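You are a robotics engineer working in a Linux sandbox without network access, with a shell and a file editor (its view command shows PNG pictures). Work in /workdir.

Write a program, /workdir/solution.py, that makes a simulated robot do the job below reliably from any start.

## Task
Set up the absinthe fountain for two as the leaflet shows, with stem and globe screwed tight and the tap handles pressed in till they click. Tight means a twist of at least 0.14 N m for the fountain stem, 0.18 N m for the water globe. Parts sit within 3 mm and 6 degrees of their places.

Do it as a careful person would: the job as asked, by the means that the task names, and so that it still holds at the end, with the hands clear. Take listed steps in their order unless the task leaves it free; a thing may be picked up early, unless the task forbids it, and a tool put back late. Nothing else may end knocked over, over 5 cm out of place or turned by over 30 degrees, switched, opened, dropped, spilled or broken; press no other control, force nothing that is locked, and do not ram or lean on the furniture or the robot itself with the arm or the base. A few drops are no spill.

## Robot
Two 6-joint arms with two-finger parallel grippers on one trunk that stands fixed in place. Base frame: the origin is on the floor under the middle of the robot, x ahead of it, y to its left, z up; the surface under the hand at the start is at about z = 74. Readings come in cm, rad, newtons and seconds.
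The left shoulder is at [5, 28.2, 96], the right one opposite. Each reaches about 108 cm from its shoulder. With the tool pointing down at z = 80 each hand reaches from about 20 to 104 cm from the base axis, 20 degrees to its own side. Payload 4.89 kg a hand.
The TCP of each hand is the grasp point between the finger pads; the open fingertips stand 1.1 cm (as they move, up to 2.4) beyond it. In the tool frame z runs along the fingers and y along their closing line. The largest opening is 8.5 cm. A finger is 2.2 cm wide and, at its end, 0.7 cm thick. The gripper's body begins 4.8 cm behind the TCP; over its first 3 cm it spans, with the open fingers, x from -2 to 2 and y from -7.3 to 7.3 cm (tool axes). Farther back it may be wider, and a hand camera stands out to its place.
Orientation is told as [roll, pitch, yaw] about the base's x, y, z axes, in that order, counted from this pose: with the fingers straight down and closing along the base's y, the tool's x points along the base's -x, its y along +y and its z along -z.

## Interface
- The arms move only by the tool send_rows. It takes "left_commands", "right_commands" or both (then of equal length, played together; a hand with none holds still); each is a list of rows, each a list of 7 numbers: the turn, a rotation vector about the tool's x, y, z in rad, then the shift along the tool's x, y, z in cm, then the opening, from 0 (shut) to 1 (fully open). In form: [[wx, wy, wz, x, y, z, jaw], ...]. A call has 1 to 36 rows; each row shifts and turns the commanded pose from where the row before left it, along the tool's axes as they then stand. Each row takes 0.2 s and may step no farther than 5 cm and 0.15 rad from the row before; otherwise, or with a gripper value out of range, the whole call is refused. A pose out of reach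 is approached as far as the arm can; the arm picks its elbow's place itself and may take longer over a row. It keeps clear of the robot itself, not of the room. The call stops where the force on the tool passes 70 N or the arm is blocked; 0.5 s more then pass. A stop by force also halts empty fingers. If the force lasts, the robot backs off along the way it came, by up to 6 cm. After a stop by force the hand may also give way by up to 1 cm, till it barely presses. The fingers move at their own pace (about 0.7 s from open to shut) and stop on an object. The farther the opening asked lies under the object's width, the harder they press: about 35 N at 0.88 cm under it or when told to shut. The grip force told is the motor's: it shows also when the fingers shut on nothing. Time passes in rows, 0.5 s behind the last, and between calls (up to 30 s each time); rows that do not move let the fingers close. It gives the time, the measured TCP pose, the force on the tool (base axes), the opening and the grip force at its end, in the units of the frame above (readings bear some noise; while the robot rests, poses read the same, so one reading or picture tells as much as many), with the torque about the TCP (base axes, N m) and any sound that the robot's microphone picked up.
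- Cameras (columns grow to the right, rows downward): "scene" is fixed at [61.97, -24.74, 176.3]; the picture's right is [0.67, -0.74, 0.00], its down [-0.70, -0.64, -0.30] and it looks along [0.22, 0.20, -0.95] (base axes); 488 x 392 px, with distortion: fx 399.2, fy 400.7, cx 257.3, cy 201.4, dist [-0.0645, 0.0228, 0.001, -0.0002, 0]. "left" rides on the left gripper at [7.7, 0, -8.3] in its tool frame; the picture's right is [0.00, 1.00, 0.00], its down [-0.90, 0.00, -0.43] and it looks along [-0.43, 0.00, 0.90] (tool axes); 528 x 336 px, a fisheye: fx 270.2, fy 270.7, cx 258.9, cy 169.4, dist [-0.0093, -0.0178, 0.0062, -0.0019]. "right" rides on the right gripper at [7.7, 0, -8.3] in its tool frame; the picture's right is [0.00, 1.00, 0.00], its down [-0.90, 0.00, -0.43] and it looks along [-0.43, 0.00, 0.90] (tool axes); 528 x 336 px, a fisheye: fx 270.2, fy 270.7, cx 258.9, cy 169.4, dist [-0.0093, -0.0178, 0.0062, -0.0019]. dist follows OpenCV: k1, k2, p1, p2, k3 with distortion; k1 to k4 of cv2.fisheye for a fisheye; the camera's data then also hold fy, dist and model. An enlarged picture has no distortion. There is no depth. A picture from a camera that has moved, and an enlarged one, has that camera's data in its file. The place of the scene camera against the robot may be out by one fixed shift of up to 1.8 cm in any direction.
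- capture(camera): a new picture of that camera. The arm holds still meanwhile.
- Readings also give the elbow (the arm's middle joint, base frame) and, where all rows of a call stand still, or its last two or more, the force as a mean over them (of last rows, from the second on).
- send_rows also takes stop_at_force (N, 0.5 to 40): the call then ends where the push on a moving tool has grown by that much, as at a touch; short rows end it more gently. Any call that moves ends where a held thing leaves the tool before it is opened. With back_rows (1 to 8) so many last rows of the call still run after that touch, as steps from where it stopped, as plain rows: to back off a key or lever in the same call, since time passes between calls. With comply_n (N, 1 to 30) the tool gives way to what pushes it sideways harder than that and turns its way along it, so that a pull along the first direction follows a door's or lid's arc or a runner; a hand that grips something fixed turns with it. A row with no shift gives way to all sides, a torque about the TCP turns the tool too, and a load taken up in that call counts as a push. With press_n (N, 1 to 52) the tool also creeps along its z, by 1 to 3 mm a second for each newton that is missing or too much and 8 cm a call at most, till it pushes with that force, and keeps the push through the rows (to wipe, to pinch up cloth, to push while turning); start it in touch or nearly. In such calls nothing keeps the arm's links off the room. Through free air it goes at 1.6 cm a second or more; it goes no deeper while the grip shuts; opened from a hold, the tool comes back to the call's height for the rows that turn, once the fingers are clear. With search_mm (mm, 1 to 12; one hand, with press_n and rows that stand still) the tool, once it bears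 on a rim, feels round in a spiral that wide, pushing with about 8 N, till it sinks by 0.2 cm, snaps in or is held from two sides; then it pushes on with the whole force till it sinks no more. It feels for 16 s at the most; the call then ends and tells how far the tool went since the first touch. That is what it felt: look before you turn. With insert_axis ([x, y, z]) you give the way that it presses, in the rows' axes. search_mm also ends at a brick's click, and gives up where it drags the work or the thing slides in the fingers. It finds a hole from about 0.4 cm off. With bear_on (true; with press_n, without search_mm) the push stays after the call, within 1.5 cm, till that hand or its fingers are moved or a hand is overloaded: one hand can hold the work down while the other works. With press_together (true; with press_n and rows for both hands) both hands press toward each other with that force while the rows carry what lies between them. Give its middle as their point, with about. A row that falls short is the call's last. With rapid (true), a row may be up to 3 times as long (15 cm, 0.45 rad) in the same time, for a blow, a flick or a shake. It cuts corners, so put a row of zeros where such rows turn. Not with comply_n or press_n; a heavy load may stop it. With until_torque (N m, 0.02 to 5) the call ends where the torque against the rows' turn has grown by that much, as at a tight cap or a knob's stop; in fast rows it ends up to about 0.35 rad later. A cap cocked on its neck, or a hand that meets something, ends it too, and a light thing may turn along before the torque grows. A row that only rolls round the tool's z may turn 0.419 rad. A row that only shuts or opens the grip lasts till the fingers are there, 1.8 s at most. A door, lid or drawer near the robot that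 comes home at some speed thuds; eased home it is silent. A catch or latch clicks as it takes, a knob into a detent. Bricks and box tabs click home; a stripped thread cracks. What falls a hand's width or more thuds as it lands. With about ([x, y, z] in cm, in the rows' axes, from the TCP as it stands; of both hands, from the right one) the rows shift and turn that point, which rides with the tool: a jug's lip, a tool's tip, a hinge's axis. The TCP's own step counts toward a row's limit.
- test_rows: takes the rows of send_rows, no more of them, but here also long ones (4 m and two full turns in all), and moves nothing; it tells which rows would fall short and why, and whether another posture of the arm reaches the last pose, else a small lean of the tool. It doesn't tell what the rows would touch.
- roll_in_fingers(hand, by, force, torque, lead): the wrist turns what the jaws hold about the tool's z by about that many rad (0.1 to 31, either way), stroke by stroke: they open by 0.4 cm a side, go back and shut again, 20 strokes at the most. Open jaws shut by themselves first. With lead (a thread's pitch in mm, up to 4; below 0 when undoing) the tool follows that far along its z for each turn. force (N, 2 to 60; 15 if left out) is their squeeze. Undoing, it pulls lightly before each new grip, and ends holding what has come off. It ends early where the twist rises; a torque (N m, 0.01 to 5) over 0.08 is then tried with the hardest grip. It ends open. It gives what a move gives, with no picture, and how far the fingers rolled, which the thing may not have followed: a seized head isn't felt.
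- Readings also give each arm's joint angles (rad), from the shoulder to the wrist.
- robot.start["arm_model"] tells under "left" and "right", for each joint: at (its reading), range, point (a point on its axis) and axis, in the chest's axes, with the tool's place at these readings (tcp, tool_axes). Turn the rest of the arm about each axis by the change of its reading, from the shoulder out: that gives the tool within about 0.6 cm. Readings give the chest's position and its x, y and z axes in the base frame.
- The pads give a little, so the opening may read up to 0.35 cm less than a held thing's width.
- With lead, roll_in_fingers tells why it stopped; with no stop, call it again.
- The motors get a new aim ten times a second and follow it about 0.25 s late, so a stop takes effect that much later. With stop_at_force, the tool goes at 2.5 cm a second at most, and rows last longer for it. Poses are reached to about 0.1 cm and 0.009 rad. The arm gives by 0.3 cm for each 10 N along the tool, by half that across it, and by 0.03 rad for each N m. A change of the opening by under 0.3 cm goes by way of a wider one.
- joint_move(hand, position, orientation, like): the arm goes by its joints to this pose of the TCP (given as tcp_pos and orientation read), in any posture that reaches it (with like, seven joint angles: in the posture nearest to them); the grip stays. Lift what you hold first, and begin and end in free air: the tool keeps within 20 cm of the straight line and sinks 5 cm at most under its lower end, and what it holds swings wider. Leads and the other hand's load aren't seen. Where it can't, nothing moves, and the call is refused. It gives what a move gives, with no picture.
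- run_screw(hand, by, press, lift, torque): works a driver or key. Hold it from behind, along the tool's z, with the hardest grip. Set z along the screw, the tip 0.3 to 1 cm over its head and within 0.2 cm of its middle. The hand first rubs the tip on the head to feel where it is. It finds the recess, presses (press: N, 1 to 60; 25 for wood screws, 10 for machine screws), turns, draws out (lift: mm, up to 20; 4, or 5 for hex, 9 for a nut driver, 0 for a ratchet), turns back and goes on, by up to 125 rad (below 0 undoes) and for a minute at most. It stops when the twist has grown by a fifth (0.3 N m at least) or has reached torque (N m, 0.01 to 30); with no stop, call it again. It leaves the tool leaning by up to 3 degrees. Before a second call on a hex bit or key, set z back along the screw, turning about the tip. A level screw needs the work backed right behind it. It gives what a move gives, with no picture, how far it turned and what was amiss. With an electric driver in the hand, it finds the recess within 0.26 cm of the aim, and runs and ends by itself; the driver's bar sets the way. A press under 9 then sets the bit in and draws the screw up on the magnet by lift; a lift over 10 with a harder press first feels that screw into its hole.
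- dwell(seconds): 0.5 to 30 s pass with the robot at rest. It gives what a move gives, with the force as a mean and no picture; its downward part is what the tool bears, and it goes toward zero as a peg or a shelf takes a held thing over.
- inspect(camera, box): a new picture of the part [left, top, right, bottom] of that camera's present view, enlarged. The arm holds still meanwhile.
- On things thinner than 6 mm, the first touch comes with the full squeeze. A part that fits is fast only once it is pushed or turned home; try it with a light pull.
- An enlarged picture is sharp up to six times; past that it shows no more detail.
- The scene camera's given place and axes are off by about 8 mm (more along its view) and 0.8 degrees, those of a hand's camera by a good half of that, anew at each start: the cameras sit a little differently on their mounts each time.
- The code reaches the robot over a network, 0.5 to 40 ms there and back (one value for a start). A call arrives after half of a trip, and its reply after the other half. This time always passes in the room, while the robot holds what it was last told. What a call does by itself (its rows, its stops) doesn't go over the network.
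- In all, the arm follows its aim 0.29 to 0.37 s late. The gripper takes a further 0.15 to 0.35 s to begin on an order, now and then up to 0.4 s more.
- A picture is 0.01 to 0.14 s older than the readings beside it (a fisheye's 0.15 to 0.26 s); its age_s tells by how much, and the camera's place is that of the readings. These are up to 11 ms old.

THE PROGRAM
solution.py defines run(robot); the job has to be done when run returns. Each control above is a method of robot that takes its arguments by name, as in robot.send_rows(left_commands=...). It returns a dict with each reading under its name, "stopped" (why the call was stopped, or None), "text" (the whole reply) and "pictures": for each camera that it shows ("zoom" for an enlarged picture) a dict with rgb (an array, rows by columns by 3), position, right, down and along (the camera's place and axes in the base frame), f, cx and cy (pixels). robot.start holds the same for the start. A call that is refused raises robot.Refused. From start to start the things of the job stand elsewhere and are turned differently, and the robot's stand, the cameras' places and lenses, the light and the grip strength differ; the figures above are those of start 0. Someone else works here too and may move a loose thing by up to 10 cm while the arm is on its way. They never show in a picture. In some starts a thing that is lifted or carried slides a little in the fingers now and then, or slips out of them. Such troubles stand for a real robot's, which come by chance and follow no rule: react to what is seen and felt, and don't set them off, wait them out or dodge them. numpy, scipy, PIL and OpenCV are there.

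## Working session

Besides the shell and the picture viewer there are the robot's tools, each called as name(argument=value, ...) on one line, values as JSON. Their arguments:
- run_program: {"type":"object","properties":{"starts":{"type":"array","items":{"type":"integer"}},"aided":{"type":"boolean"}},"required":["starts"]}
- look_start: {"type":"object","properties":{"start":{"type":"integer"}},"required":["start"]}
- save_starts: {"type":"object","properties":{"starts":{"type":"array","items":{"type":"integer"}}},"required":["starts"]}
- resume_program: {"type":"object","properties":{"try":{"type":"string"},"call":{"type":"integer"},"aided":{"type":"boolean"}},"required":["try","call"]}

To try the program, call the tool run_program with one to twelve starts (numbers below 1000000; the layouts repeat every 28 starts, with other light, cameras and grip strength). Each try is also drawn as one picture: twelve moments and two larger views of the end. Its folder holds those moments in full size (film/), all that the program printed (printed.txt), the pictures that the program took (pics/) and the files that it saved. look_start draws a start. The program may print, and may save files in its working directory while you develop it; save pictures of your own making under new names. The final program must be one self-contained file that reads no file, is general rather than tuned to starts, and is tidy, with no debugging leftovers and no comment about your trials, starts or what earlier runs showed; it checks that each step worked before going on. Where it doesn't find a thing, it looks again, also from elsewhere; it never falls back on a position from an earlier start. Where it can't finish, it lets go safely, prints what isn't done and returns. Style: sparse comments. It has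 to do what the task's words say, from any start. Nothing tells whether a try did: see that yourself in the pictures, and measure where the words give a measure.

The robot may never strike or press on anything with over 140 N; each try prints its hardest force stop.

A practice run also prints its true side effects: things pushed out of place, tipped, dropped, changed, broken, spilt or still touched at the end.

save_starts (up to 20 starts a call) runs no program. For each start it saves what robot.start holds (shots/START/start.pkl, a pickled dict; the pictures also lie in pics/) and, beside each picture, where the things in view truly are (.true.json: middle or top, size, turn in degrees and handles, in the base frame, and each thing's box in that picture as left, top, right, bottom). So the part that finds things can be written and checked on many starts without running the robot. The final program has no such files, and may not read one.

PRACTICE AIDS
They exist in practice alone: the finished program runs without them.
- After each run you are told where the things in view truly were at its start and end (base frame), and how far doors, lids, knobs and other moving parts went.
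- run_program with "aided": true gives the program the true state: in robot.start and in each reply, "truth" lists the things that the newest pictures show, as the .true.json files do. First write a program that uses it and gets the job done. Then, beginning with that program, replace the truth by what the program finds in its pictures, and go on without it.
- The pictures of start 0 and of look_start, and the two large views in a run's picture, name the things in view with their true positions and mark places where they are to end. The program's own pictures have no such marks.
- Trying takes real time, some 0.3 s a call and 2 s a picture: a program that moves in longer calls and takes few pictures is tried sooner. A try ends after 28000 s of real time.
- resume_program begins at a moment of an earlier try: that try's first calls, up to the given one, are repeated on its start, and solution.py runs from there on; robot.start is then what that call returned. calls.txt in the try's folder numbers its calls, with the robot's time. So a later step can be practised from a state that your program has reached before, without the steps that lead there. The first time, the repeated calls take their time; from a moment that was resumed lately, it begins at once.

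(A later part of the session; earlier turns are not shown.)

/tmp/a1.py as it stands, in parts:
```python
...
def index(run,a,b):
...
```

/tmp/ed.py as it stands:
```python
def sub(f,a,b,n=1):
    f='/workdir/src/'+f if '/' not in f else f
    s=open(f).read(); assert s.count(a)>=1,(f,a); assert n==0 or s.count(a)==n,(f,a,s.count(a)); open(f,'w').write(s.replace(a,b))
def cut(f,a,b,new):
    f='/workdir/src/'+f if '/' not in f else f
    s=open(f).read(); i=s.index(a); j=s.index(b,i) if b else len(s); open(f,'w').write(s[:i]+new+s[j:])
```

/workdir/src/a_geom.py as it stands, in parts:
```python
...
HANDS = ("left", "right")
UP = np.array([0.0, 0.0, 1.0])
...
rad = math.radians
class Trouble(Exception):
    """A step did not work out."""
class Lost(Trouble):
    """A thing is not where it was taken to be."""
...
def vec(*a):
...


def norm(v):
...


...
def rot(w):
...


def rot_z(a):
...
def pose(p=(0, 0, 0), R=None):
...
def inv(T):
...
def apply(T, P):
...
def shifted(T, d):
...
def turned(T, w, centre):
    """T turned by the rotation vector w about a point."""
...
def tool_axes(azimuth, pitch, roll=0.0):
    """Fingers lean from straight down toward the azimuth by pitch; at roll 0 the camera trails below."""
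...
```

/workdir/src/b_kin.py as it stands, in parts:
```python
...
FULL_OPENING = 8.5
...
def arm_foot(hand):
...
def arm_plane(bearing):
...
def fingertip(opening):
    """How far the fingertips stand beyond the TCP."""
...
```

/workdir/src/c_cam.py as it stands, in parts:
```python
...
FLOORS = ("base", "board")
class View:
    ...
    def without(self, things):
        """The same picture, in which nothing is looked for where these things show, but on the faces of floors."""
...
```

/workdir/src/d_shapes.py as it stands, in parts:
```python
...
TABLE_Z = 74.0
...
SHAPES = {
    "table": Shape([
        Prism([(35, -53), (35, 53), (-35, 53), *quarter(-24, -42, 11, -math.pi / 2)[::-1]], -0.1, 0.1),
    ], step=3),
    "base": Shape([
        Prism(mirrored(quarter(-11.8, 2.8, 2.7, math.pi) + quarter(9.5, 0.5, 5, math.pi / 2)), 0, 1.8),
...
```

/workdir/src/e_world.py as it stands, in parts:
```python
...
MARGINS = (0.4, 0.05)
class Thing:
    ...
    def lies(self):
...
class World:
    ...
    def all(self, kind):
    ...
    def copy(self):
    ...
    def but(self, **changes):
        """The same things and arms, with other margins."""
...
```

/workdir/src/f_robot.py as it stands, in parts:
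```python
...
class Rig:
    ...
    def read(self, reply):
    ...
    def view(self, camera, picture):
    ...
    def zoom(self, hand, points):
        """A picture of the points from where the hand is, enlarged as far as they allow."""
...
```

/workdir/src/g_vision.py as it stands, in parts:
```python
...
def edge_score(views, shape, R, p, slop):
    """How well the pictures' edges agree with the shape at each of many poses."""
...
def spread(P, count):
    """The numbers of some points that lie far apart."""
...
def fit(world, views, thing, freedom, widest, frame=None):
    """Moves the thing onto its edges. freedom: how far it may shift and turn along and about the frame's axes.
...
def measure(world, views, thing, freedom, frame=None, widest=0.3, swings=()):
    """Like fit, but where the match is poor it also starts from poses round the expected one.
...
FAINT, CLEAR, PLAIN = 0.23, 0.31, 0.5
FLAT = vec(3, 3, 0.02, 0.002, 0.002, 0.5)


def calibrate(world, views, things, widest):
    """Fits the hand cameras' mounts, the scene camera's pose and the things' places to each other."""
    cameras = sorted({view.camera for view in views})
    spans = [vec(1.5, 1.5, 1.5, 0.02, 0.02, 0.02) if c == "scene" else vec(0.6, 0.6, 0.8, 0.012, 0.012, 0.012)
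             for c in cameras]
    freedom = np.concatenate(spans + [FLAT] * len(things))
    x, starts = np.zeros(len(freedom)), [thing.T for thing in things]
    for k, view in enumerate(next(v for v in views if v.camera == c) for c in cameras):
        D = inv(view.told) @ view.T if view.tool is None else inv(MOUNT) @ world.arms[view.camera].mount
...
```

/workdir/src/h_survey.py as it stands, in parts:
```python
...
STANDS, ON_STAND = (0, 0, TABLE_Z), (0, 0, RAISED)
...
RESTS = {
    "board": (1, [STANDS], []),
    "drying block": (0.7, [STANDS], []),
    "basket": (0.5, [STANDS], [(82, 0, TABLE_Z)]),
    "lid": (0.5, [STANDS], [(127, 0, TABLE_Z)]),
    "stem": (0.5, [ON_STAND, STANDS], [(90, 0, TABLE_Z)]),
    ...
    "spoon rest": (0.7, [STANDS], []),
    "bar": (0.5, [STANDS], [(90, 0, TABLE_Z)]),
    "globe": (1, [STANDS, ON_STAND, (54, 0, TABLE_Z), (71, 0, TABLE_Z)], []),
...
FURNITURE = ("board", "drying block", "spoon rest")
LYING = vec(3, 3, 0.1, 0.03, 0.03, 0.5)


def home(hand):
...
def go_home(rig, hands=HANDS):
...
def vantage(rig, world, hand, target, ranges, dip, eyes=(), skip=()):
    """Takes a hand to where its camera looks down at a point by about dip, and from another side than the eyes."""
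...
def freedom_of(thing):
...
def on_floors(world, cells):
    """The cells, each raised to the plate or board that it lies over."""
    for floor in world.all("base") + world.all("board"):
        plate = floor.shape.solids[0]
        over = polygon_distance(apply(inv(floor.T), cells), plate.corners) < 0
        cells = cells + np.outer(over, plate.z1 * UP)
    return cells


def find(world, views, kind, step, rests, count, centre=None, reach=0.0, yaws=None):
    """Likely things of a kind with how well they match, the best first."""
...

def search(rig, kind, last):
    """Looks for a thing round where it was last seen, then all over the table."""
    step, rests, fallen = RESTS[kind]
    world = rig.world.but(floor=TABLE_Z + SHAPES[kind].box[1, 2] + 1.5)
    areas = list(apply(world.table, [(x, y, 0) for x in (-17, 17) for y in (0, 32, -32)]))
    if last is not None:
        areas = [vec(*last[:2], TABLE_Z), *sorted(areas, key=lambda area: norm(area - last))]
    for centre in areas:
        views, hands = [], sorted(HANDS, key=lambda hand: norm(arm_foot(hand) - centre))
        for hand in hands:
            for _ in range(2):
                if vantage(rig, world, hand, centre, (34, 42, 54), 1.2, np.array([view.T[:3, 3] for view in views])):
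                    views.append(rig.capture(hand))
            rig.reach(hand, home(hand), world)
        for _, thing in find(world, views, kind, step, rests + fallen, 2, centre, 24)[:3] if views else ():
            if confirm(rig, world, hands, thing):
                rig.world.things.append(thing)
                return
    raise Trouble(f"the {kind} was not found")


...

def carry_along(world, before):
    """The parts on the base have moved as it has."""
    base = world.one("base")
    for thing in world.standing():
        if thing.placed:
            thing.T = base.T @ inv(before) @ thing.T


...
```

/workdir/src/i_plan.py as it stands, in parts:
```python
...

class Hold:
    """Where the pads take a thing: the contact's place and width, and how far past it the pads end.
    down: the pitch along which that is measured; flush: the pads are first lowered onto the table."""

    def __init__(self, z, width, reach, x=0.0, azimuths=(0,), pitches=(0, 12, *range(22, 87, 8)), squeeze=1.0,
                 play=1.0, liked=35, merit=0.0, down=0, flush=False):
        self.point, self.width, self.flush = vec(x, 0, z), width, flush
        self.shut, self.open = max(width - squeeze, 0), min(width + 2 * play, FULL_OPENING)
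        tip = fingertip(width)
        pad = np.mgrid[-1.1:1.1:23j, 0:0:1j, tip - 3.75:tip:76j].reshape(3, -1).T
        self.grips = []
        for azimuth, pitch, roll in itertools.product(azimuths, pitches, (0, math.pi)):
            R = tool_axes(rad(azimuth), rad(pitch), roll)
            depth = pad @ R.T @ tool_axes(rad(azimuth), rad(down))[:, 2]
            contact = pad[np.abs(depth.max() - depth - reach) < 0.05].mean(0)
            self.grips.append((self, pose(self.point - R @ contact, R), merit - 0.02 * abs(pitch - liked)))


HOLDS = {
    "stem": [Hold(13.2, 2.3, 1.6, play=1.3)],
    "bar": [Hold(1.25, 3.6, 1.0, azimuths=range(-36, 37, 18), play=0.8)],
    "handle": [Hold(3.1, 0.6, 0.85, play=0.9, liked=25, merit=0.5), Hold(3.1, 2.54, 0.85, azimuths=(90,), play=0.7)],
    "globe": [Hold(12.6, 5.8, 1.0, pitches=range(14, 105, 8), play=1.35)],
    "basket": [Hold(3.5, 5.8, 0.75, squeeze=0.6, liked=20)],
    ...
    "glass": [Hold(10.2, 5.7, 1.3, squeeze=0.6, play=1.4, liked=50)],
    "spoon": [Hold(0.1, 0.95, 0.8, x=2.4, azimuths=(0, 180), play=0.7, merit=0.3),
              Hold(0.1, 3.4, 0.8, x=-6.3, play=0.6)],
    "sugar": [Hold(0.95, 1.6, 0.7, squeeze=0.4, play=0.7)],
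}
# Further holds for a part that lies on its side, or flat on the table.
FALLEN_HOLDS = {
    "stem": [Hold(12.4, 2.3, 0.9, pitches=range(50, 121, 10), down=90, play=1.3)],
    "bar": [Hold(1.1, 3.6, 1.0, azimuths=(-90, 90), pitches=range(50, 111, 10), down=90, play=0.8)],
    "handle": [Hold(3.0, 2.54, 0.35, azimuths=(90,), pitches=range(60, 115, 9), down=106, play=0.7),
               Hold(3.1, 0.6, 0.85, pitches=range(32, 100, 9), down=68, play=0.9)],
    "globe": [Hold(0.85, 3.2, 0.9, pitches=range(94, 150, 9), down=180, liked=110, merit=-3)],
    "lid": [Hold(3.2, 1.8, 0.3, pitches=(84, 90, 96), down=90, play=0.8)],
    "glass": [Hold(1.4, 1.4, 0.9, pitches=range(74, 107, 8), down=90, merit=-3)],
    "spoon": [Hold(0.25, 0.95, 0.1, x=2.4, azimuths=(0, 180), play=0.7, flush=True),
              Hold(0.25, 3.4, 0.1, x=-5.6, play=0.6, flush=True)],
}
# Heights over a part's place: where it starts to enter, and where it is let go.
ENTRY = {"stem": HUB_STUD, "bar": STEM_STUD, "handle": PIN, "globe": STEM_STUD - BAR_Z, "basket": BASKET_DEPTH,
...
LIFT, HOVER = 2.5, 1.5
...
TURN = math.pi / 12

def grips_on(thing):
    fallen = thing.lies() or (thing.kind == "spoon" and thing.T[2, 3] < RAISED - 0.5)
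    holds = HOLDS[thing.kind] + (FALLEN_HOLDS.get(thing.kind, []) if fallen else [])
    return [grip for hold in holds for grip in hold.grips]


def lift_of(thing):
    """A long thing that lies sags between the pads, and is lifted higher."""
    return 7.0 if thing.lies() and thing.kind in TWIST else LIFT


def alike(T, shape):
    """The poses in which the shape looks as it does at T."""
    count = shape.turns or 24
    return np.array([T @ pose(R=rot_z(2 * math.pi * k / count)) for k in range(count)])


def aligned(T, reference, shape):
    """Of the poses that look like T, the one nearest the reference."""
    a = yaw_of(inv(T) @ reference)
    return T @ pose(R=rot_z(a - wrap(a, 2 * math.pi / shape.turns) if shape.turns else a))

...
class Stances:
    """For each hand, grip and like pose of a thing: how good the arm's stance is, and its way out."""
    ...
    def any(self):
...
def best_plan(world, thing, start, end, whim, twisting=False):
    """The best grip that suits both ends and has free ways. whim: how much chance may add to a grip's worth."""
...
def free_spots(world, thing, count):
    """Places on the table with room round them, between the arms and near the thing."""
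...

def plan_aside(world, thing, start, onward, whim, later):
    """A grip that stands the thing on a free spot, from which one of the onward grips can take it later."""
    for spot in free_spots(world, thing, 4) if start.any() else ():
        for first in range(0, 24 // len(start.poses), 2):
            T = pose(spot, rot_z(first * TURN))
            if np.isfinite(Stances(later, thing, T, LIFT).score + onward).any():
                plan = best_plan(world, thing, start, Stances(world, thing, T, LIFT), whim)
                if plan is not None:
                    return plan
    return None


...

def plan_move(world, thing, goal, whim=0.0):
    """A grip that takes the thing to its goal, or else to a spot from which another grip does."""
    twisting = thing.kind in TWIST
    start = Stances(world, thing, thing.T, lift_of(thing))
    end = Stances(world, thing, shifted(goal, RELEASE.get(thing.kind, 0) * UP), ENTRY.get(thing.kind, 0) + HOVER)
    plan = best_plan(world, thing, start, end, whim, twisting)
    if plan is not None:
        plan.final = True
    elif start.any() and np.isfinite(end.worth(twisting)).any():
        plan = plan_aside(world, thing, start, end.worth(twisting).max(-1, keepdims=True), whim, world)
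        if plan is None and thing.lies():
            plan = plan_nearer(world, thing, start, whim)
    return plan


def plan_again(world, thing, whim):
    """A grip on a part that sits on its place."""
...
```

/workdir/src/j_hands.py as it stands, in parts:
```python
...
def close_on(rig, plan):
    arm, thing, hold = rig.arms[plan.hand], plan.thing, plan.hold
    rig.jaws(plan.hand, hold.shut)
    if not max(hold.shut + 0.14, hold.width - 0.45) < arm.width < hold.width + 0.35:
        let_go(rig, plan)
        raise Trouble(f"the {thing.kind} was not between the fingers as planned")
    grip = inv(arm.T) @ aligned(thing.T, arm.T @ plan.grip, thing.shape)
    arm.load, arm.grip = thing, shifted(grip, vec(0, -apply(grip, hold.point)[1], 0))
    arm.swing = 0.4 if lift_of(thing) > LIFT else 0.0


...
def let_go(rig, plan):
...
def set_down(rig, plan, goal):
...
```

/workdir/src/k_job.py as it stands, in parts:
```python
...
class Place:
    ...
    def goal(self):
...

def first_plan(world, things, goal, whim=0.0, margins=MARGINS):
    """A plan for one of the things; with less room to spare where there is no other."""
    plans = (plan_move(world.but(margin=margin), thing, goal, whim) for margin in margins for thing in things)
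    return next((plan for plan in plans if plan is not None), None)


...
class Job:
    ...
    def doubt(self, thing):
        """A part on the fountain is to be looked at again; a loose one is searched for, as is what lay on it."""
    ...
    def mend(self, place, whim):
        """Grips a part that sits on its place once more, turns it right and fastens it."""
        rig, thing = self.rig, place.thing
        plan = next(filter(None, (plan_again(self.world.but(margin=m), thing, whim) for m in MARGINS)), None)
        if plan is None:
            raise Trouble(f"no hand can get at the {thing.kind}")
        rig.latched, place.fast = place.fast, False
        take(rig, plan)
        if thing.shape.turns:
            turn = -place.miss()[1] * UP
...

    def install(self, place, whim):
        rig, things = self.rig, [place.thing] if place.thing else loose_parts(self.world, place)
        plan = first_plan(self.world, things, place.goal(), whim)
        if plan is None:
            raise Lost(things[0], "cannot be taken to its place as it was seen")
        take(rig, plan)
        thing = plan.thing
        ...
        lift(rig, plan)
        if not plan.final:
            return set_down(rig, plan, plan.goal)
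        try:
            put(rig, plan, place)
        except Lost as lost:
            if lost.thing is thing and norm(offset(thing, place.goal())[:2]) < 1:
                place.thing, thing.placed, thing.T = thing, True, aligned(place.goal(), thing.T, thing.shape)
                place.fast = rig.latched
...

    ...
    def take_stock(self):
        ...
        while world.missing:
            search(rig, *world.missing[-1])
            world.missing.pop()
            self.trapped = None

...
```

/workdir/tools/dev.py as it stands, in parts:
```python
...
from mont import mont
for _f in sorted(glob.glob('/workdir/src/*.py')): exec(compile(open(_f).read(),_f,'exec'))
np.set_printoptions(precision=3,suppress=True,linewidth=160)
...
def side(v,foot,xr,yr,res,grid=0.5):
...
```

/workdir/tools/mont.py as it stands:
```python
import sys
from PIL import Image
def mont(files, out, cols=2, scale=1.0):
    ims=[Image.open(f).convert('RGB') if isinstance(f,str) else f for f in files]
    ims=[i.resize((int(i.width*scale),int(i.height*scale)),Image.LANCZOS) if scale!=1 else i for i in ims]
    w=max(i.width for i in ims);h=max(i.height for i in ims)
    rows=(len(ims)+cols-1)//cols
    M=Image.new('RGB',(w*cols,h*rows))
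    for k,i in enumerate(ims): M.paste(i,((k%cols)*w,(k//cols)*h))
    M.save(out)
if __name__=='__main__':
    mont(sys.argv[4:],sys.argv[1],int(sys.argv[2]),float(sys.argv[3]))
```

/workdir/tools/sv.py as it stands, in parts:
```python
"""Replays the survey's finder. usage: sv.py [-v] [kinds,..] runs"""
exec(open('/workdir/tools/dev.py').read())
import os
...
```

```bash
cd /workdir && export OMP_NUM_THREADS=1 && ls /tmp/sv; (timeout 1500 python -u tools/sv.py > /tmp/sv_new.txt 2>&1 &) ; cat tools/fake.py
```

```text
009_start0.pk
009_start8.pk
010_start1.pk
010_start10.pk
010_start11.pk
010_start14.pk
010_start17.pk
010_start3.pk
010_start4.pk
010_start8.pk
011_start14.pk
011_start3.pk
011_start7.pk
012_start0.pk
012_start10.pk
012_start11.pk
012_start17.pk
012_start4.pk
012_start6.pk
"""Offline check of the job's logic: kinematic robot, oracle vision. usage: fake.py [-v] [-d] starts..."""
exec(open('/workdir/tools/pl1.py').read().split("if __name__")[0])
import traceback,os
WORLDS=pickle.load(open('/workdir/tools/worlds.pk','rb'))
def truth_world(n):
    w=World(); w.table=WORLDS[n][0]; w.things=[Thing(k,T) for k,T in WORLDS[n][1]]
    for h,a in w.arms.items(): a.T=a.aim=home(h)
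    return w
VERB='-v' in sys.argv; DIST='-d' in sys.argv
class Fake:
    class Refused(Exception): pass
    def __init__(s,n):
        s.w=truth_world(n); s.start=pickle.load(open(f'/workdir/shots/{n}/start.pkl','rb')); s.rng=np.random.default_rng(n); s.t=0; s.calls=0; s.pics=0
        s.places=leaflet_places(s.w.one('base')); s.hold={h:None for h in HANDS}; s.cmd={h:home(h) for h in HANDS}; s.F={h:0 for h in HANDS}; s.tq={h:0 for h in HANDS}
        for t in s.w.things: t.turn=0; t.clicked=False; t.rest=t.T.copy()
        s.start={**s.start,**s.reply(None,'')}; s.hits=set(); s.slips=set()
    def reply(s,stopped,text):
        r=dict(stopped=stopped,text=text,time=s.t)
        for h,a in s.w.arms.items():
            r[h+'_tcp_pos']=a.T[:3,3].tolist(); r[h+'_orientation']=Rotation.from_matrix(a.T[:3,:3]@TOOL_DOWN.T).as_euler('xyz').tolist()
            r[h+'_ft_force']=[0,0,s.F[h]]; r[h+'_ft_torque']=[0,0,s.tq[h]]; r[h+'_gripper_width']=a.width
        return r
    def seat(s,t):
        for p in s.places:
            if p.kind==t.kind and norm((t.middle()-apply(p.drawn(),t.shape.middle))[:2])<0.35:
                z=p.drawn()[2,3]
                if t.kind in TWIST: z+=max(0,0.5-LEAD*t.turn)
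                if t.kind=='handle' and not t.clicked: z+=0.3
                return z-t.T[2,3],p
        if norm((t.middle()-apply(t.rest,t.shape.middle))[:2])<0.4: return t.rest[2,3]-t.T[2,3],None
        return TABLE_Z-t.skin()[:,2].min(),None
    def grab(s,h,jaw):
        a=s.w.arms[h]
        if s.hold[h] is not None:
            if jaw>a.width: t=s.hold[h]; t.T=shifted(t.T,s.seat(t)[0]*UP); s.hold[h]=a.load=None; a.width=jaw; s.F[h]=s.tq[h]=0; s.cmd[h]=a.T
            return
        if jaw<a.width-0.01:
            tip=fingertip(max(jaw,0.1)); G=np.mgrid[-1.1:1.1:9j,-a.width/2:a.width/2:0.04,tip-3.75:tip:31j].reshape(3,-1).T
            for t in s.w.things:
                if norm(t.middle()-a.T[:3,3])<t.shape.radius+4:
                    y=G[t.distance(apply(a.T,G),0.1)<0.02,1]
                    if len(y) and np.ptp(y)>jaw:
                        s.hold[h]=a.load=t; a.width=np.ptp(y); a.grip=shifted(inv(a.T)@t.T,vec(0,-(y.min()+y.max())/2,0)); return
        a.width=jaw
    def send_rows(s,left_commands=None,right_commands=None,stop_at_force=None,until_torque=None):
        s.calls+=1; stopped=None; text=''; C={h:c for h,c in (('left',left_commands),('right',right_commands)) if c}
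        n=len(next(iter(C.values()))); assert 1<=n<=36 and all(len(c)==n for c in C.values()); assert stop_at_force is None or .5<=stop_at_force<=40
        for k in range(n):
            s.t+=0.2
            for h,c in C.items():
                r=vec(*c[k]); a=s.w.arms[h]; assert np.isfinite(r).all() and 0<=r[6]<=1
                if norm(r[:3])>0.15 or norm(r[3:6])>5: print('  REFUSED',norm(r[:3]),norm(r[3:6])); raise s.Refused('row too long')
                before=s.cmd[h]; T=s.cmd[h]=before@pose(r[3:6],rot(r[:3])); t=s.hold[h]; q=joints_for(h,T)
                if joint_room(q)[0]<0: print('  OUT OF REACH',h,T[:3,3],q); s.cmd[h]=before; stopped='blocked'; break
                a.T=T
                if t is not None:
                    t.T=T@a.grip; deep,p=s.seat(t); s.F[h]=0
                    if p and t.kind in TWIST and deep>-0.3:
                        t.turn+=yaw_of(before@inv(T)); s.tq[h]=max(0,t.turn-0.5/LEAD)*0.65; deep=s.seat(t)[0]
                        if until_torque and s.tq[h]>until_torque+0.05: stopped='torque'
                    if deep>0:
                        a.T=shifted(T,deep*UP); t.T=a.T@a.grip; s.F[h]=deep/0.025
                        if stop_at_force and s.F[h]>stop_at_force: stopped='force'; s.F[h]=0
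                        if t.kind=='handle' and p and s.F[h]>3 and not t.clicked: t.clicked=True; text='heard: snap'
                    if DIST and t not in s.slips and not p and -deep>2 and s.rng.random()<0.02:
                        s.slips.add(t); s.hold[h]=a.load=None; a.width=r[6]*8.5; stopped='left the tool'
                        rests=RESTS[t.kind][2]+RESTS[t.kind][1][-1:]; tx,ty,z=rests[s.rng.integers(len(rests))]; z=74
                        s.drop(t,pose(R=rot_z(s.rng.uniform(0,6.3)))@resting(t.shape,(rad(tx),rad(ty),0),z),'slip')
                s.grab(h,r[6]*8.5)
                if norm(r[:6])>0:
                    B=gripper_balls(a.width); P=np.vstack([apply(a.T,B[:,:3]),arm_at(h,q)[1][0]]); rr=np.r_[B[:,3],ARM_RADII]
                    for u in s.w.things:
                        if u is not s.hold[h] and (h,u) not in s.hits and (d:=(u.distance(P,rr)-rr).min())<-0.05: s.hits.add((h,u)); print('  HIT',h,u.kind,round(d,2),'call',s.calls,TAG[0])
                    if (P[:,2]-rr).min()<73.97: print('  HIT table',TAG[0])
            if stopped: break
        if stopped:
            for h in C: s.cmd[h]=s.w.arms[h].T
        s.t+=0.5+(0.7 if n==1 else 0)
        return s.reply(stopped,text)
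    def drop(s,t,T0,why):
        for r in np.r_[np.full(30,10),np.full(100,30)]:
            c=t.middle()*[1,1,0]+s.rng.uniform(3,r)*heading(s.rng.uniform(0,6.3)); T=shifted(T0,c); P=apply(T,t.shape.skin)
            if s.w.from_rim(P).min()>2 and s.w.distance(P,np.full(len(P),3.),[u for u in s.w.things if u is not t],False).min()>2: t.T=t.rest=T; print('  *',why,t.kind,c[:2].round(),f'tilt {math.degrees(tilt_of(T)):.0f}'); return
    def capture(s,camera): s.pics+=1; return dict(pictures={camera:s.start['pictures'][camera].copy()})
    def inspect(s,camera,box): s.pics+=1; return dict(pictures={'zoom':s.start['pictures'][camera].copy()})
TAG=['']
def fit(world,views,thing,freedom,widest,frame=None):
    c=[u for u in R.w.things if u.kind==thing.kind]; u=min(c,key=lambda u:norm(u.middle()-thing.middle()))
    if norm(u.middle()-thing.middle())>0.7 or abs(tilt_of(u.T)-tilt_of(thing.T))>0.3: return 0.1
    thing.T=aligned(u.T,thing.T,u.shape); return 0.55
def find(world,views,kind,step,rests,count,centre=None,reach=0.,yaws=None):
    return [(0.5,Thing(kind,u.T)) for u in R.w.all(kind) if norm((u.middle()-centre)[:2])<reach and all(norm(u.middle()-t.middle())>1 for t in world.all(kind))]
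def is_gone(thing,views): return min(norm(u.middle()-thing.middle()) for u in R.w.all(thing.kind))>3
_arc=free_arc
def free_arc(*a):
    r=_arc(*a); LINE.append(f'a{math.degrees(r):.0f}'); return r
def survey(rig):
    rig.world.table=R.w.table
    for k in RESTS:
        while k not in FURNITURE and len(R.w.all(k))<(2 if k in PAIRS else 1):
            t=Thing(k,pose((70,0,74))); t.turn=0; t.clicked=False; R.w.things.append(t); R.drop(t,resting(t.shape),'added')
    rig.world.things=[Thing(t.kind,t.T) for t in R.w.things]
_take=take
def take(rig,p):
    G=inv(p.grip); k=p.thing.kind
    LINE.append(f"{k[:3]}:{p.hand[0].upper()}{math.degrees(math.acos(-G[2,2])):.0f}{'f' if G[2,0]>1e-3 else ''}"+(f'h{n}' if (n:=(HOLDS[k]+FALLEN_HOLDS.get(k,[])).index(p.hold)) else '')+('' if p.final else '>'))
    u=min(R.w.all(k),key=lambda u:norm(u.middle()-p.thing.middle()))
    if DIST and R.rng.random()<0.15 and not p.thing.placed: R.drop(u,shifted(resting(u.shape,rotvec(u.T[:3,:3])),0*UP),'moved')
    return _take(rig,p)
def traced(name):
    f=globals()[name]
    def g(*a,**k):
        TAG[0]=name; t0=time.process_time(); r=f(*a,**k); CPU[name]+=time.process_time()-t0
        if VERB: print('   ',name,f'{R.t:.0f}s cpu {time.process_time()-t0:.1f}',r if name=='vantage' else '')
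        if name=='vantage' and not r: LINE.append('(blind)')
        return r
    globals()[name]=g
for _n in ('take','put','set_down','screw','press','vantage','let_go','search','trapped_parts','plan_move','go_home'): traced(_n)
for n in [int(a) for a in sys.argv[1:] if a[0]!='-']:
    R=Fake(n); LINE=[]; CPU=collections.Counter(); t0=time.process_time(); print(f'== {n}',flush=True)
    try: run(R)
    except Exception: traceback.print_exc()
    off=[p.kind for p in R.places if min(norm(t.middle()-apply(p.drawn(),t.shape.middle)) for t in R.w.all(p.kind))>0.3]
    print(' ',' '.join(LINE)); print(f'  sim {R.t:.0f}s calls {R.calls} pics {R.pics} cpu {time.process_time()-t0:.0f}s',{k:round(v) for k,v in CPU.items() if v>5},'OFF' if off else 'OK',off or '',flush=True)
```

```bash
cd /workdir && export OMP_NUM_THREADS=1 && sleep 200; cat /tmp/sv_new.txt | cut -c1-330
```

```text
009_start0 83s BAD [('stem', [73.0, 21.0, 83.0]), ('spoon', [104.0, -25.0, 75.0]), ('handle', [110.0, -20.0, 76.0])] [('basket', array([106.426, -22.88 ,  75.949])), ('globe', array([108.68 , -31.863,  79.126]))] board:0.65,0.43x,0.42x dryin:0.65,0.35x,0.34x baske:0.21x,0.19x,0.18x lid:0.57,0.27x,0.21x stem:0.37x,0.35,0.19x,0.19
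009_start8 34s ok   board:0.67,0.66,0.10x dryin:0.62?,0.32?,0.28? baske:0.56,0.22x,0.21x lid:0.58,0.21x,0.21x stem:0.54,0.38x,0.22x,0.17x glass:0.39,0.39,0.23x,0.17x spoon:0.57,0.55,0.32x,0.24x spoon:0.46,0.18x,0.12x bar:0.55,0.18x,0.16x globe:0.51,0.39x,0.31x,0.29x,0.23x,0.23x sugar:0.50,0.42,0.25x,0.24x handl:0.42,0.34,0.26x,0
010_start1 43s BAD [('base', [86.0, 22.0, 77.0]), ('basket', [64.0, -3.0, 76.0]), ('stem', [77.0, 38.0, 83.0]), ('spoon', [69.0, -18.0, 75.0]), ('spoon', [62.0, -18.0, 75.0]), ('spoon rest', [66.0, -18.0, 75.0]), ('sugar', [61.0, -28.0, 75.0]), ('sugar', [76.0, -18.0, 75.0])] [('glass', array([ 88.217, -29.668,  79.297])), ('gla
010_start10 77s BAD [('board', [108.0, -26.0, 75.0])] [('lid', array([ 68.771, -29.738,  76.023])), ('glass', array([110.067, -17.017,  79.3  ])), ('globe', array([108.197, -31.626,  79.168]))] board:0.44x,0.43x,0.38x dryin:0.66,0.37x,0.35x baske:0.63,0.19x,0.19x lid:0.27x,0.24x,0.22x stem:0.52,0.37x,0.24x,0.21x glass:0.39,0.22x
010_start11 41s ok   board:0.61,0.59,0.28x dryin:0.65?,0.33?,0.32? baske:0.62,0.20x,0.19x lid:0.66,0.28x,0.25x stem:0.56,0.45x,0.38x,0.37 glass:0.49,0.47,0.19x,0.17x spoon:0.58,0.55,0.38x,0.33x spoon:0.53,0.18x,0.09x bar:0.59,0.13x globe:0.58,0.41x,0.31x,0.28x,0.28x,0.27x sugar:0.50,0.39,0.29x,0.25x handl:0.45,0.40,0.10x,0.10x
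```

```bash
cd /workdir && export OMP_NUM_THREADS=1 && sed 's#/workdir/src/#/tmp/src_bak_0245/#' tools/dev.py > /tmp/dev_old.py && sed 's#/workdir/tools/dev.py#/tmp/dev_old.py#' tools/sv.py > /tmp/sv_old.py && timeout 500 python -u /tmp/sv_old.py 009_start0 010_start1 010_start10 | cut -c1-400;  cat /tmp/sv_new.txt | cut -c1-150
```

```text
009_start0 63s BAD [('stem', [73.0, 21.0, 83.0]), ('spoon', [104.0, -25.0, 75.0])] [('basket', array([106.426, -22.88 ,  75.949])), ('globe', array([108.68 , -31.863,  79.126]))] board:0.65,0.43x,0.42x dryin:0.65,0.36x,0.35x baske:0.21x,0.19x,0.18x lid:0.57,0.27x,0.21x stem:0.37x,0.37,0.19x,0.19x glass:0.41,0.39,0.26x,0.23x spoon:0.43,0.41x,0.34x,0.32x spoon:0.39,0.25x,0.21x bar:0.51,0.22x,0.18x g
010_start1 28s BAD [('base', [86.0, 22.0, 77.0]), ('basket', [64.0, -3.0, 76.0]), ('stem', [77.0, 38.0, 83.0]), ('spoon', [69.0, -18.0, 75.0]), ('spoon', [62.0, -18.0, 75.0]), ('spoon rest', [66.0, -18.0, 75.0]), ('sugar', [61.0, -28.0, 75.0]), ('sugar', [76.0, -18.0, 75.0])] [('glass', array([ 88.217, -29.668,  79.297])), ('glass', array([88.638, 47.28 , 79.305])), ('bar', array([64.718, 14.234, 
010_start10 56s BAD [('board', [108.0, -26.0, 75.0]), ('spoon', [103.0, -23.0, 75.0])] [('lid', array([ 68.771, -29.738,  76.023])), ('glass', array([105.757, -21.914,  79.302])), ('globe', array([108.171, -31.597,  79.13 ]))] board:0.44x,0.43x,0.38x dryin:0.66,0.36x,0.35x baske:0.63,0.19x,0.19x lid:0.27x,0.24x,0.22x stem:0.52,0.37x,0.24x,0.22x glass:0.39,0.27x,0.22x,0.22x spoon:0.44,0.43x,0.36x,0
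009_start0 83s BAD [('stem', [73.0, 21.0, 83.0]), ('spoon', [104.0, -25.0, 75.0]), ('handle', [110.0, -20.0, 76.0])] [('basket', array([106.426, -22.8
009_start8 34s ok   board:0.67,0.66,0.10x dryin:0.62?,0.32?,0.28? baske:0.56,0.22x,0.21x lid:0.58,0.21x,0.21x stem:0.54,0.38x,0.22x,0.17x glass:0.39,0
010_start1 43s BAD [('base', [86.0, 22.0, 77.0]), ('basket', [64.0, -3.0, 76.0]), ('stem', [77.0, 38.0, 83.0]), ('spoon', [69.0, -18.0, 75.0]), ('spoo
010_start10 77s BAD [('board', [108.0, -26.0, 75.0])] [('lid', array([ 68.771, -29.738,  76.023])), ('glass', array([110.067, -17.017,  79.3  ])), ('g
010_start11 41s ok   board:0.61,0.59,0.28x dryin:0.65?,0.33?,0.32? baske:0.62,0.20x,0.19x lid:0.66,0.28x,0.25x stem:0.56,0.45x,0.38x,0.37 glass:0.49,0
010_start14 43s ok   board:0.70,0.68,0.32x dryin:0.68,0.35x,0.33x baske:0.62,0.19x,0.19x lid:0.62,0.25x,0.23x stem:0.45,0.37x,0.34x,0.31 glass:0.46,0.
010_start17 39s BAD  [('sugar', array([66.729, 48.298, 74.806]))] board:0.69,0.67,0.21x dryin:0.71,0.34x,0.28x baske:0.62,0.20x,0.19x lid:0.61,0.24x,0
010_start3 63s BAD  [('globe', array([110.901, -33.96 ,  79.211]))] board:0.65,0.64,0.37x dryin:0.67,0.34x,0.32x baske:0.58,0.19x,0.17x lid:0.57,0.27x
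```

```bash
cd /workdir && python - <<'EOF'
exec(open('/tmp/ed.py').read())
# ---- search
cut('h_survey.py','def search(rig, kind, last):','def carry_along(world, before):','''def views_of(rig, world, target, ranges, dip, count, shoot):
    """Pictures of a point from several sides, by the nearer hand first."""
    views = []
    for hand in sorted(HANDS, key=lambda hand: norm(arm_foot(hand) - target)):
        if len(views) < count:
            for _ in range(2):
                if vantage(rig, world, hand, target, ranges, dip, np.array([view.T[:3, 3] for view in views])):
                    views.append(shoot(hand))
            rig.reach(hand, home(hand), world)
    return views


def guesses(world, views, kind, centre):
    """How a stray thing may stand, lie or lean near a point: lists of guesses, one for each likely place."""
    step, rests, fallen = RESTS[kind]
    found = find(world, views, kind, step, rests + fallen, 3, centre, 24)
    if found and found[0][0] < 0.4:
        views = [view.without(world.things) for view in views]
        found += [leaning(world, views, thing) for _, thing in found]
    things = [thing for _, thing in sorted(found, key=lambda f: -f[0])]
    while things:
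        near = [t for t in things if norm(t.middle() - things[0].middle()) < t.shape.radius / 2 + 1]
        things = [t for t in things if t not in near]
        yield near[:5]


def confirm(rig, world, things):
    """Looks closely at the place of some guesses; returns the one that is borne out, if any."""
    skin, best = np.vstack([thing.skin() for thing in things]), (CLEAR, None)
    views = views_of(rig, world, things[0].middle(), (24, 32, 42), 0.8, 2, lambda hand: rig.zoom(hand, skin))
    for guess, leans in itertools.product(things, (False, True)) if views else ():
        thing = copy.copy(guess)
        share = measure(world, views, thing, LEANING if leans else freedom_of(thing)) - 0.05 * leans
        if share > best[0]:
            best = share, thing
    return best[1]


def search(rig, kind, last):
    """Looks for a thing round where it was last seen, then all over the table."""
    world = rig.world.but(floor=TABLE_Z + SHAPES[kind].box[1, 2] + 1.5)
    areas = list(apply(world.table, [(x, y, 0) for x in (-17, 17) for y in (0, 32, -32)]))
    if last is not None:
        areas = [vec(*last[:2], TABLE_Z), *sorted(areas, key=lambda area: norm(area - last))]
    for centre in areas:
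        views = views_of(rig, world, centre, (34, 42, 54), 1.2, 4, rig.capture)
        for things in itertools.islice(guesses(world, views, kind, centre), 3) if views else ():
            thing = confirm(rig, world, things)
            if thing is not None:
                return thing
    raise Trouble(f"the {kind} was not found")


''')
sub('k_job.py','''            search(rig, *world.missing[-1])
''','''            world.things.append(search(rig, *world.missing[-1]))
''')
sub('g_vision.py','''def calibrate(world, views, things, widest):''','''def leaning(world, views, guess):
    """The best match near a guess among poses of any tilt and height, with its score."""
    rng, shape, count = np.random.default_rng(0), guess.shape, 6000
    R, middle = guess.T[None, :3, :3], guess.middle()[None]
    outer = shape.skin[spread(shape.skin, 14)] - shape.middle
    for reach in (1.0, 0.5, 0.25):
        k = rng.integers(len(R), size=count)
        R = Rotation.from_rotvec(rng.normal(0, 2.2 * reach ** 1.5 / shape.radius, (count, 3))).as_matrix() @ R[k]
        middle = middle[k] + rng.normal(0, 0.6 * reach, (count, 3))
        sunk = middle[:, 2] + (outer @ R[:, 2].T).min(0) < TABLE_Z - 0.3 * reach
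        score = edge_score(views, shape, R, middle - R @ shape.middle, 0.4 * reach) - sunk
        best = np.argsort(-score)[:60]
        R, middle = R[best], middle[best]
    things = [Thing(guess.kind, pose(middle[k] - R[k] @ shape.middle, R[k])) for k in range(0, 12, 3)]
    scores = [0.65 * fit(world, views, thing, LEANING, 0.25) + 0.35 * score.max() - 0.05 for thing in things]
    return max(scores), things[np.argmax(scores)]


def calibrate(world, views, things, widest):''')
sub('g_vision.py','''FLAT = vec(3, 3, 0.02, 0.002, 0.002, 0.5)
''','''FLAT, LYING = vec(3, 3, 0.02, 0.002, 0.002, 0.5), vec(3, 3, 0.1, 0.03, 0.03, 0.5)
LEANING = vec(1, 1, 1, 0.4, 0.4, 0.4)
''')
sub('h_survey.py','''LYING = vec(3, 3, 0.1, 0.03, 0.03, 0.5)
''','')
sub('h_survey.py','''[STANDS], [(82, 0, TABLE_Z)]),''','''[STANDS], [(82, 0, TABLE_Z), (180, 0, TABLE_Z)]),''')
sub('h_survey.py','''    "bar": (0.5, [STANDS], [(90, 0, TABLE_Z)]),''','''    "bar": (0.5, [STANDS], [(90, 0, TABLE_Z), (180, 0, TABLE_Z)]),''')
sub('h_survey.py','''    for floor in world.all("base") + world.all("board"):''','''    for floor in (thing for thing in world.things if thing.kind in FLOORS):''')
EOF
cat /tmp/sv_new.txt | cut -c1-200 | tail -n +9
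```

```text
010_start4 38s ok   board:0.69,0.68,0.43x dryin:0.69,0.35x,0.26x baske:0.66,0.23x,0.19x lid:0.62,0.27x,0.21x stem:0.63,0.43x,0.24x,0.09x glass:0.52,0.43,0.27x,0.22x spoon:0.59,0.54,0.30x,0.29x spoon:0
```

```bash
cd /workdir && python - <<'EOF'
exec(open('/tmp/ed.py').read())
cut('i_plan.py','class Hold:','HOLDS = {','''class Hold:
    """Where the pads take a thing: the contact's place and width, and how far past it the pads end.
    down: the pitch along which that is measured; flush: the pads are first lowered onto what it lies on;
    rough: the width is only a bound; frame: the axes, within the thing's own, in which all this is given."""

    def __init__(self, z, width, reach, x=0.0, azimuths=(0,), pitches=(0, 12, *range(22, 87, 8)), squeeze=1.0,
                 play=1.0, liked=35, merit=0.0, down=0, flush=False, rough=False, frame=pose()):
        self.point, self.width, self.flush, self.rough = apply(frame, (x, 0, z)), width, flush, rough
        self.shut, self.open = 0 if rough else max(width - squeeze, 0), min(width + 2 * play, FULL_OPENING)
        self.least = 0.3 if rough else max(self.shut + 0.14, width - 0.45)
        tip = fingertip(width)
        pad = np.mgrid[-1.1:1.1:23j, 0:0:1j, tip - 3.75:tip:76j].reshape(3, -1).T
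        self.grips = []
        for azimuth, pitch, roll in itertools.product(azimuths, pitches, (0, math.pi)):
            R = tool_axes(rad(azimuth), rad(pitch), roll)
            depth = pad @ R.T @ tool_axes(rad(azimuth), rad(down))[:, 2]
            contact = pad[np.abs(depth.max() - depth - reach) < 0.05].mean(0)
            self.grips.append((self, frame @ pose((x, 0, z) - R @ contact, R), merit - 0.02 * abs(pitch - liked)))


''')
cut('i_plan.py','''    "spoon": [Hold(0.1, 0.95''','''# Heights over a part's place''','''    "spoon": [Hold(0.1, 0.95, 0.8, x=2.4, azimuths=(0, 180), play=0.7, merit=0.3),
              Hold(0.1, 3.4, 0.8, x=-6.3, play=0.6),
              Hold(0.25, 0.95, 0.1, x=2.4, azimuths=(0, 180), play=0.7, merit=-3, flush=True),
              Hold(0.25, 3.4, 0.1, x=-5.6, play=0.6, merit=-3, flush=True)],
    "sugar": [Hold(0.95, 1.6, 0.7, squeeze=0.4, play=0.7)],
}
# Further holds for a part that lies on its side.
FALLEN_HOLDS = {
    "bar": [Hold(0, 1.0, 0.7, x=3.4, azimuths=(0, 180), pitches=(0, 12, 24), play=0.8, liked=0,
                 frame=pose((0, 0, 1.32), rot([a, 0, 0]))) for a in (math.pi / 2, -math.pi / 2)],
    "handle": [Hold(3.0, 2.54, 0.35, azimuths=(90,), pitches=range(60, 115, 9), down=106, play=0.7),
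               Hold(3.1, 0.6, 0.85, pitches=range(32, 100, 9), down=68, play=0.9)],
    "globe": [Hold(0.85, 3.2, 0.9, pitches=range(94, 150, 9), down=180, liked=110, merit=-3)],
}
''')
cut('i_plan.py','def grips_on(thing):','def lift_of(thing):','''def grips_on(thing):
    holds = HOLDS[thing.kind] + (FALLEN_HOLDS.get(thing.kind, []) if thing.lies() else [])
    return [grip for hold in holds for grip in hold.grips]


def rough_grips(thing):
    """Grips across the middle of a part, however it lies, in the directions in which it is narrowest."""
    skin, azimuths, grips = thing.skin(), np.radians(np.arange(0, 180, 2)), []
    centre, across = skin.mean(0), arm_plane(azimuths)[1]
    spans = across @ (skin - centre).T
    widths = np.ptp(spans, axis=1)
    for k in np.flatnonzero((widths < 6.5) & (widths == ndimage.minimum_filter1d(widths, 13, mode="wrap"))):
        frame = inv(thing.T) @ pose(centre + across[k] * (spans[k].max() - widths[k] / 2), rot_z(azimuths[k]))
        reach = min(centre[2] - skin[:, 2].min() - 0.15, 1.3) + fingertip(widths[k]) - fingertip(0.7 * widths[k])
        if reach > 0.2:
            grips += Hold(0, widths[k], reach, azimuths=(0, 180), pitches=range(5, 76, 10), play=0.6, rough=True,
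                          frame=frame).grips
    return grips


''')
cut('i_plan.py','def plan_aside(world','def plan_move(','''def plan_aside(world, thing, start, onward, whim, later, height=0.0):
    """A grip that stands the thing on a free spot, from which one of the onward grips can take it later."""
    for spot in free_spots(world, thing, 4) if start.any() else ():
        for first in range(0, 24 // len(start.poses), 2):
            T = pose(spot, rot_z(first * TURN))
            if np.isfinite(Stances(later, thing, T, LIFT).score + onward).any():
                end = Stances(world, thing, shifted(T, height * UP), LIFT, start.grips)
                plan = best_plan(world, thing, start, end, whim)
                if plan is not None:
                    return plan
    return None


def plan_nearer(world, thing, start, whim):
    """A grip that lays a lying thing down as it is, but on a free spot and with its top toward a hand."""
    foot = vec(*thing.middle()[:2], thing.skin()[:, 2].min())
    for spot, lean, hand in itertools.product(free_spots(world, thing, 4), (math.pi, 2.2, -2.2, 1.4, -1.4, 0), HANDS):
        way = spot - arm_foot(hand)
        turn = math.atan2(way[1], way[0]) + lean - math.atan2(thing.T[1, 2], thing.T[0, 2])
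        T = shifted(turned(thing.T, turn * UP, foot), spot - foot)
        if np.isfinite(start.score[HANDS.index(hand)]).any():
            plan = best_plan(world, thing, start, Stances(world, thing, T, LIFT, start.grips), whim)
            if plan is not None:
                return plan
    return None


def plan_rough(world, thing, whim):
    """A rough grip that takes a fallen part to a free spot, and stands it up there if it has to stand."""
    start, plan = Stances(world, thing, thing.T, lift_of(thing), rough_grips(thing)), None
    for height in () if thing.lies() and thing.kind in FALLEN_HOLDS else (0.0, 0.8):
        plan = plan or plan_aside(world, thing, start, 0, whim, world, height)
    return plan_nearer(world, thing, start, whim) if plan is None and thing.lies() else plan


''')
sub('j_hands.py','''    if not max(hold.shut + 0.14, hold.width - 0.45) < arm.width < hold.width + 0.35:
        let_go(rig, plan)
        raise Trouble(f"the {thing.kind} was not between the fingers as planned")''','''    if not hold.least < arm.width < hold.width + 0.35:
        let_go(rig, plan)
        raise Lost(thing, "was not between the fingers as planned")''')
sub('k_job.py','''        plan = first_plan(self.world, things, place.goal(), whim)
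        if plan is None:
            raise Lost''','''        rough = (plan_rough(self.world.but(margin=margin), thing, whim) for margin in MARGINS for thing in things)
        plan = first_plan(self.world, things, place.goal(), whim) or first(rough)
        if plan is None:
            raise Lost''')
sub('k_job.py','''        if not plan.final:
            return set_down(rig, plan, plan.goal)
''','''        if not plan.final:
            set_down(rig, plan, plan.goal)
            go_home(rig)
            if plan.hold.rough:
                self.doubt(thing)
            return
''')
sub('k_job.py','''    plans = (plan_move(world.but(margin=margin), thing, goal, whim) for margin in margins for thing in things)
    return next((plan for plan in plans if plan is not None), None)
''','''    return first(plan_move(world.but(margin=margin), thing, goal, whim) for margin in margins for thing in things)
''')
sub('k_job.py','''        plan = next(filter(None, (plan_again(self.world.but(margin=m), thing, whim) for m in MARGINS)), None)
''','''        plan = first(plan_again(self.world.but(margin=margin), thing, whim) for margin in MARGINS)
''')
sub('k_job.py','''def first_plan(world''','''def first(plans):
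    return next(filter(None, plans), None)


def first_plan(world''')
EOF
grep -n "first\b" src/*.py | head -40; cat /tmp/sv_new.txt | cut -c1-200 | tail -n +10
```

```text
src/b_kin.py:85:    """Rows of x, y, z, radius in the tool frame; the first PAD_BALLS are the pads and their backs."""
src/f_robot.py:53:        for first in range(0, count, 36):
src/f_robot.py:54:            reply = self.robot.send_rows(**{h + "_commands": r[first:first + 36] for h, r in rows.items()}, **options)
src/f_robot.py:59:                    self.arms[hand].aim = poses[min(first + 35, len(poses) - 1)]
src/h_survey.py:65:    """Likely things of a kind with how well they match, the best first."""
src/h_survey.py:152:    """Pictures of a point from several sides, by the nearer hand first."""
src/i_plan.py:7:    down: the pitch along which that is measured; flush: the pads are first lowered onto what it lies on;
src/i_plan.py:203:        for first in range(0, 24 // len(start.poses), 2):
src/i_plan.py:204:            T = pose(spot, rot_z(first * TURN))
src/j_hands.py:224:    arm, first = rig.arms[plan.hand], len(twists)
src/j_hands.py:228:        if is_tight(plan.thing, twists) or (len(twists) > first + 3 and max(twists[-4:]) < 0.07):
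src/j_hands.py:242:    first, pinch, sink = arm.T, arm.pinch(), max(offset(thing, goal)[2], 0)
src/j_hands.py:243:    arc, skew, twists = free_arc(rig.world, arm, apply(first, pinch)), 0 * UP, [0.0]
src/j_hands.py:251:            tighten(rig, plan, apply(arm.T, pinch), arc - yaw_of(first @ inv(arm.T)), twists)
src/j_hands.py:257:        turn = yaw_of(first @ inv(arm.T))
src/j_hands.py:258:        first, sink = shifted(first, -min(LEAD * turn, sink) * UP), max(sink - LEAD * turn, 0)
src/j_hands.py:259:        axis = apply(first, pinch)
src/j_hands.py:260:        rig.follow({hand: [turned(first, (s - 1) * turn * UP, axis) for s in eased(turn, 0.14, 0.05)]})
src/k_job.py:76:def first(plans):
src/k_job.py:82:    return first(plan_move(world.but(margin=margin), thing, goal, whim) for margin in margins for thing in things)
src/k_job.py:151:        for (first, second), dip in ((hands, 0.6), (hands[::-1], 0.3)):
src/k_job.py:152:            vantage(rig, self.world, first, thing.middle(), (26, 34, 44), dip, skip=skip)
src/k_job.py:195:        plan = first(plan_again(self.world.but(margin=margin), thing, whim) for margin in MARGINS)
src/k_job.py:209:        plan = first_plan(self.world, things, place.goal(), whim) or first(rough)
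010_start8 42s ok   board:0.68,0.67,0.10x dryin:0.67?,0.33?,0.27? baske:0.55,0.23x,0.20x lid:0.60,0.24x,0.20x stem:0.55,0.41x,0.19x,0.17x glass:0.41,0.39,0.23x,0.17x spoon:0.60,0.55,0.34x,0.27x spoon:
```

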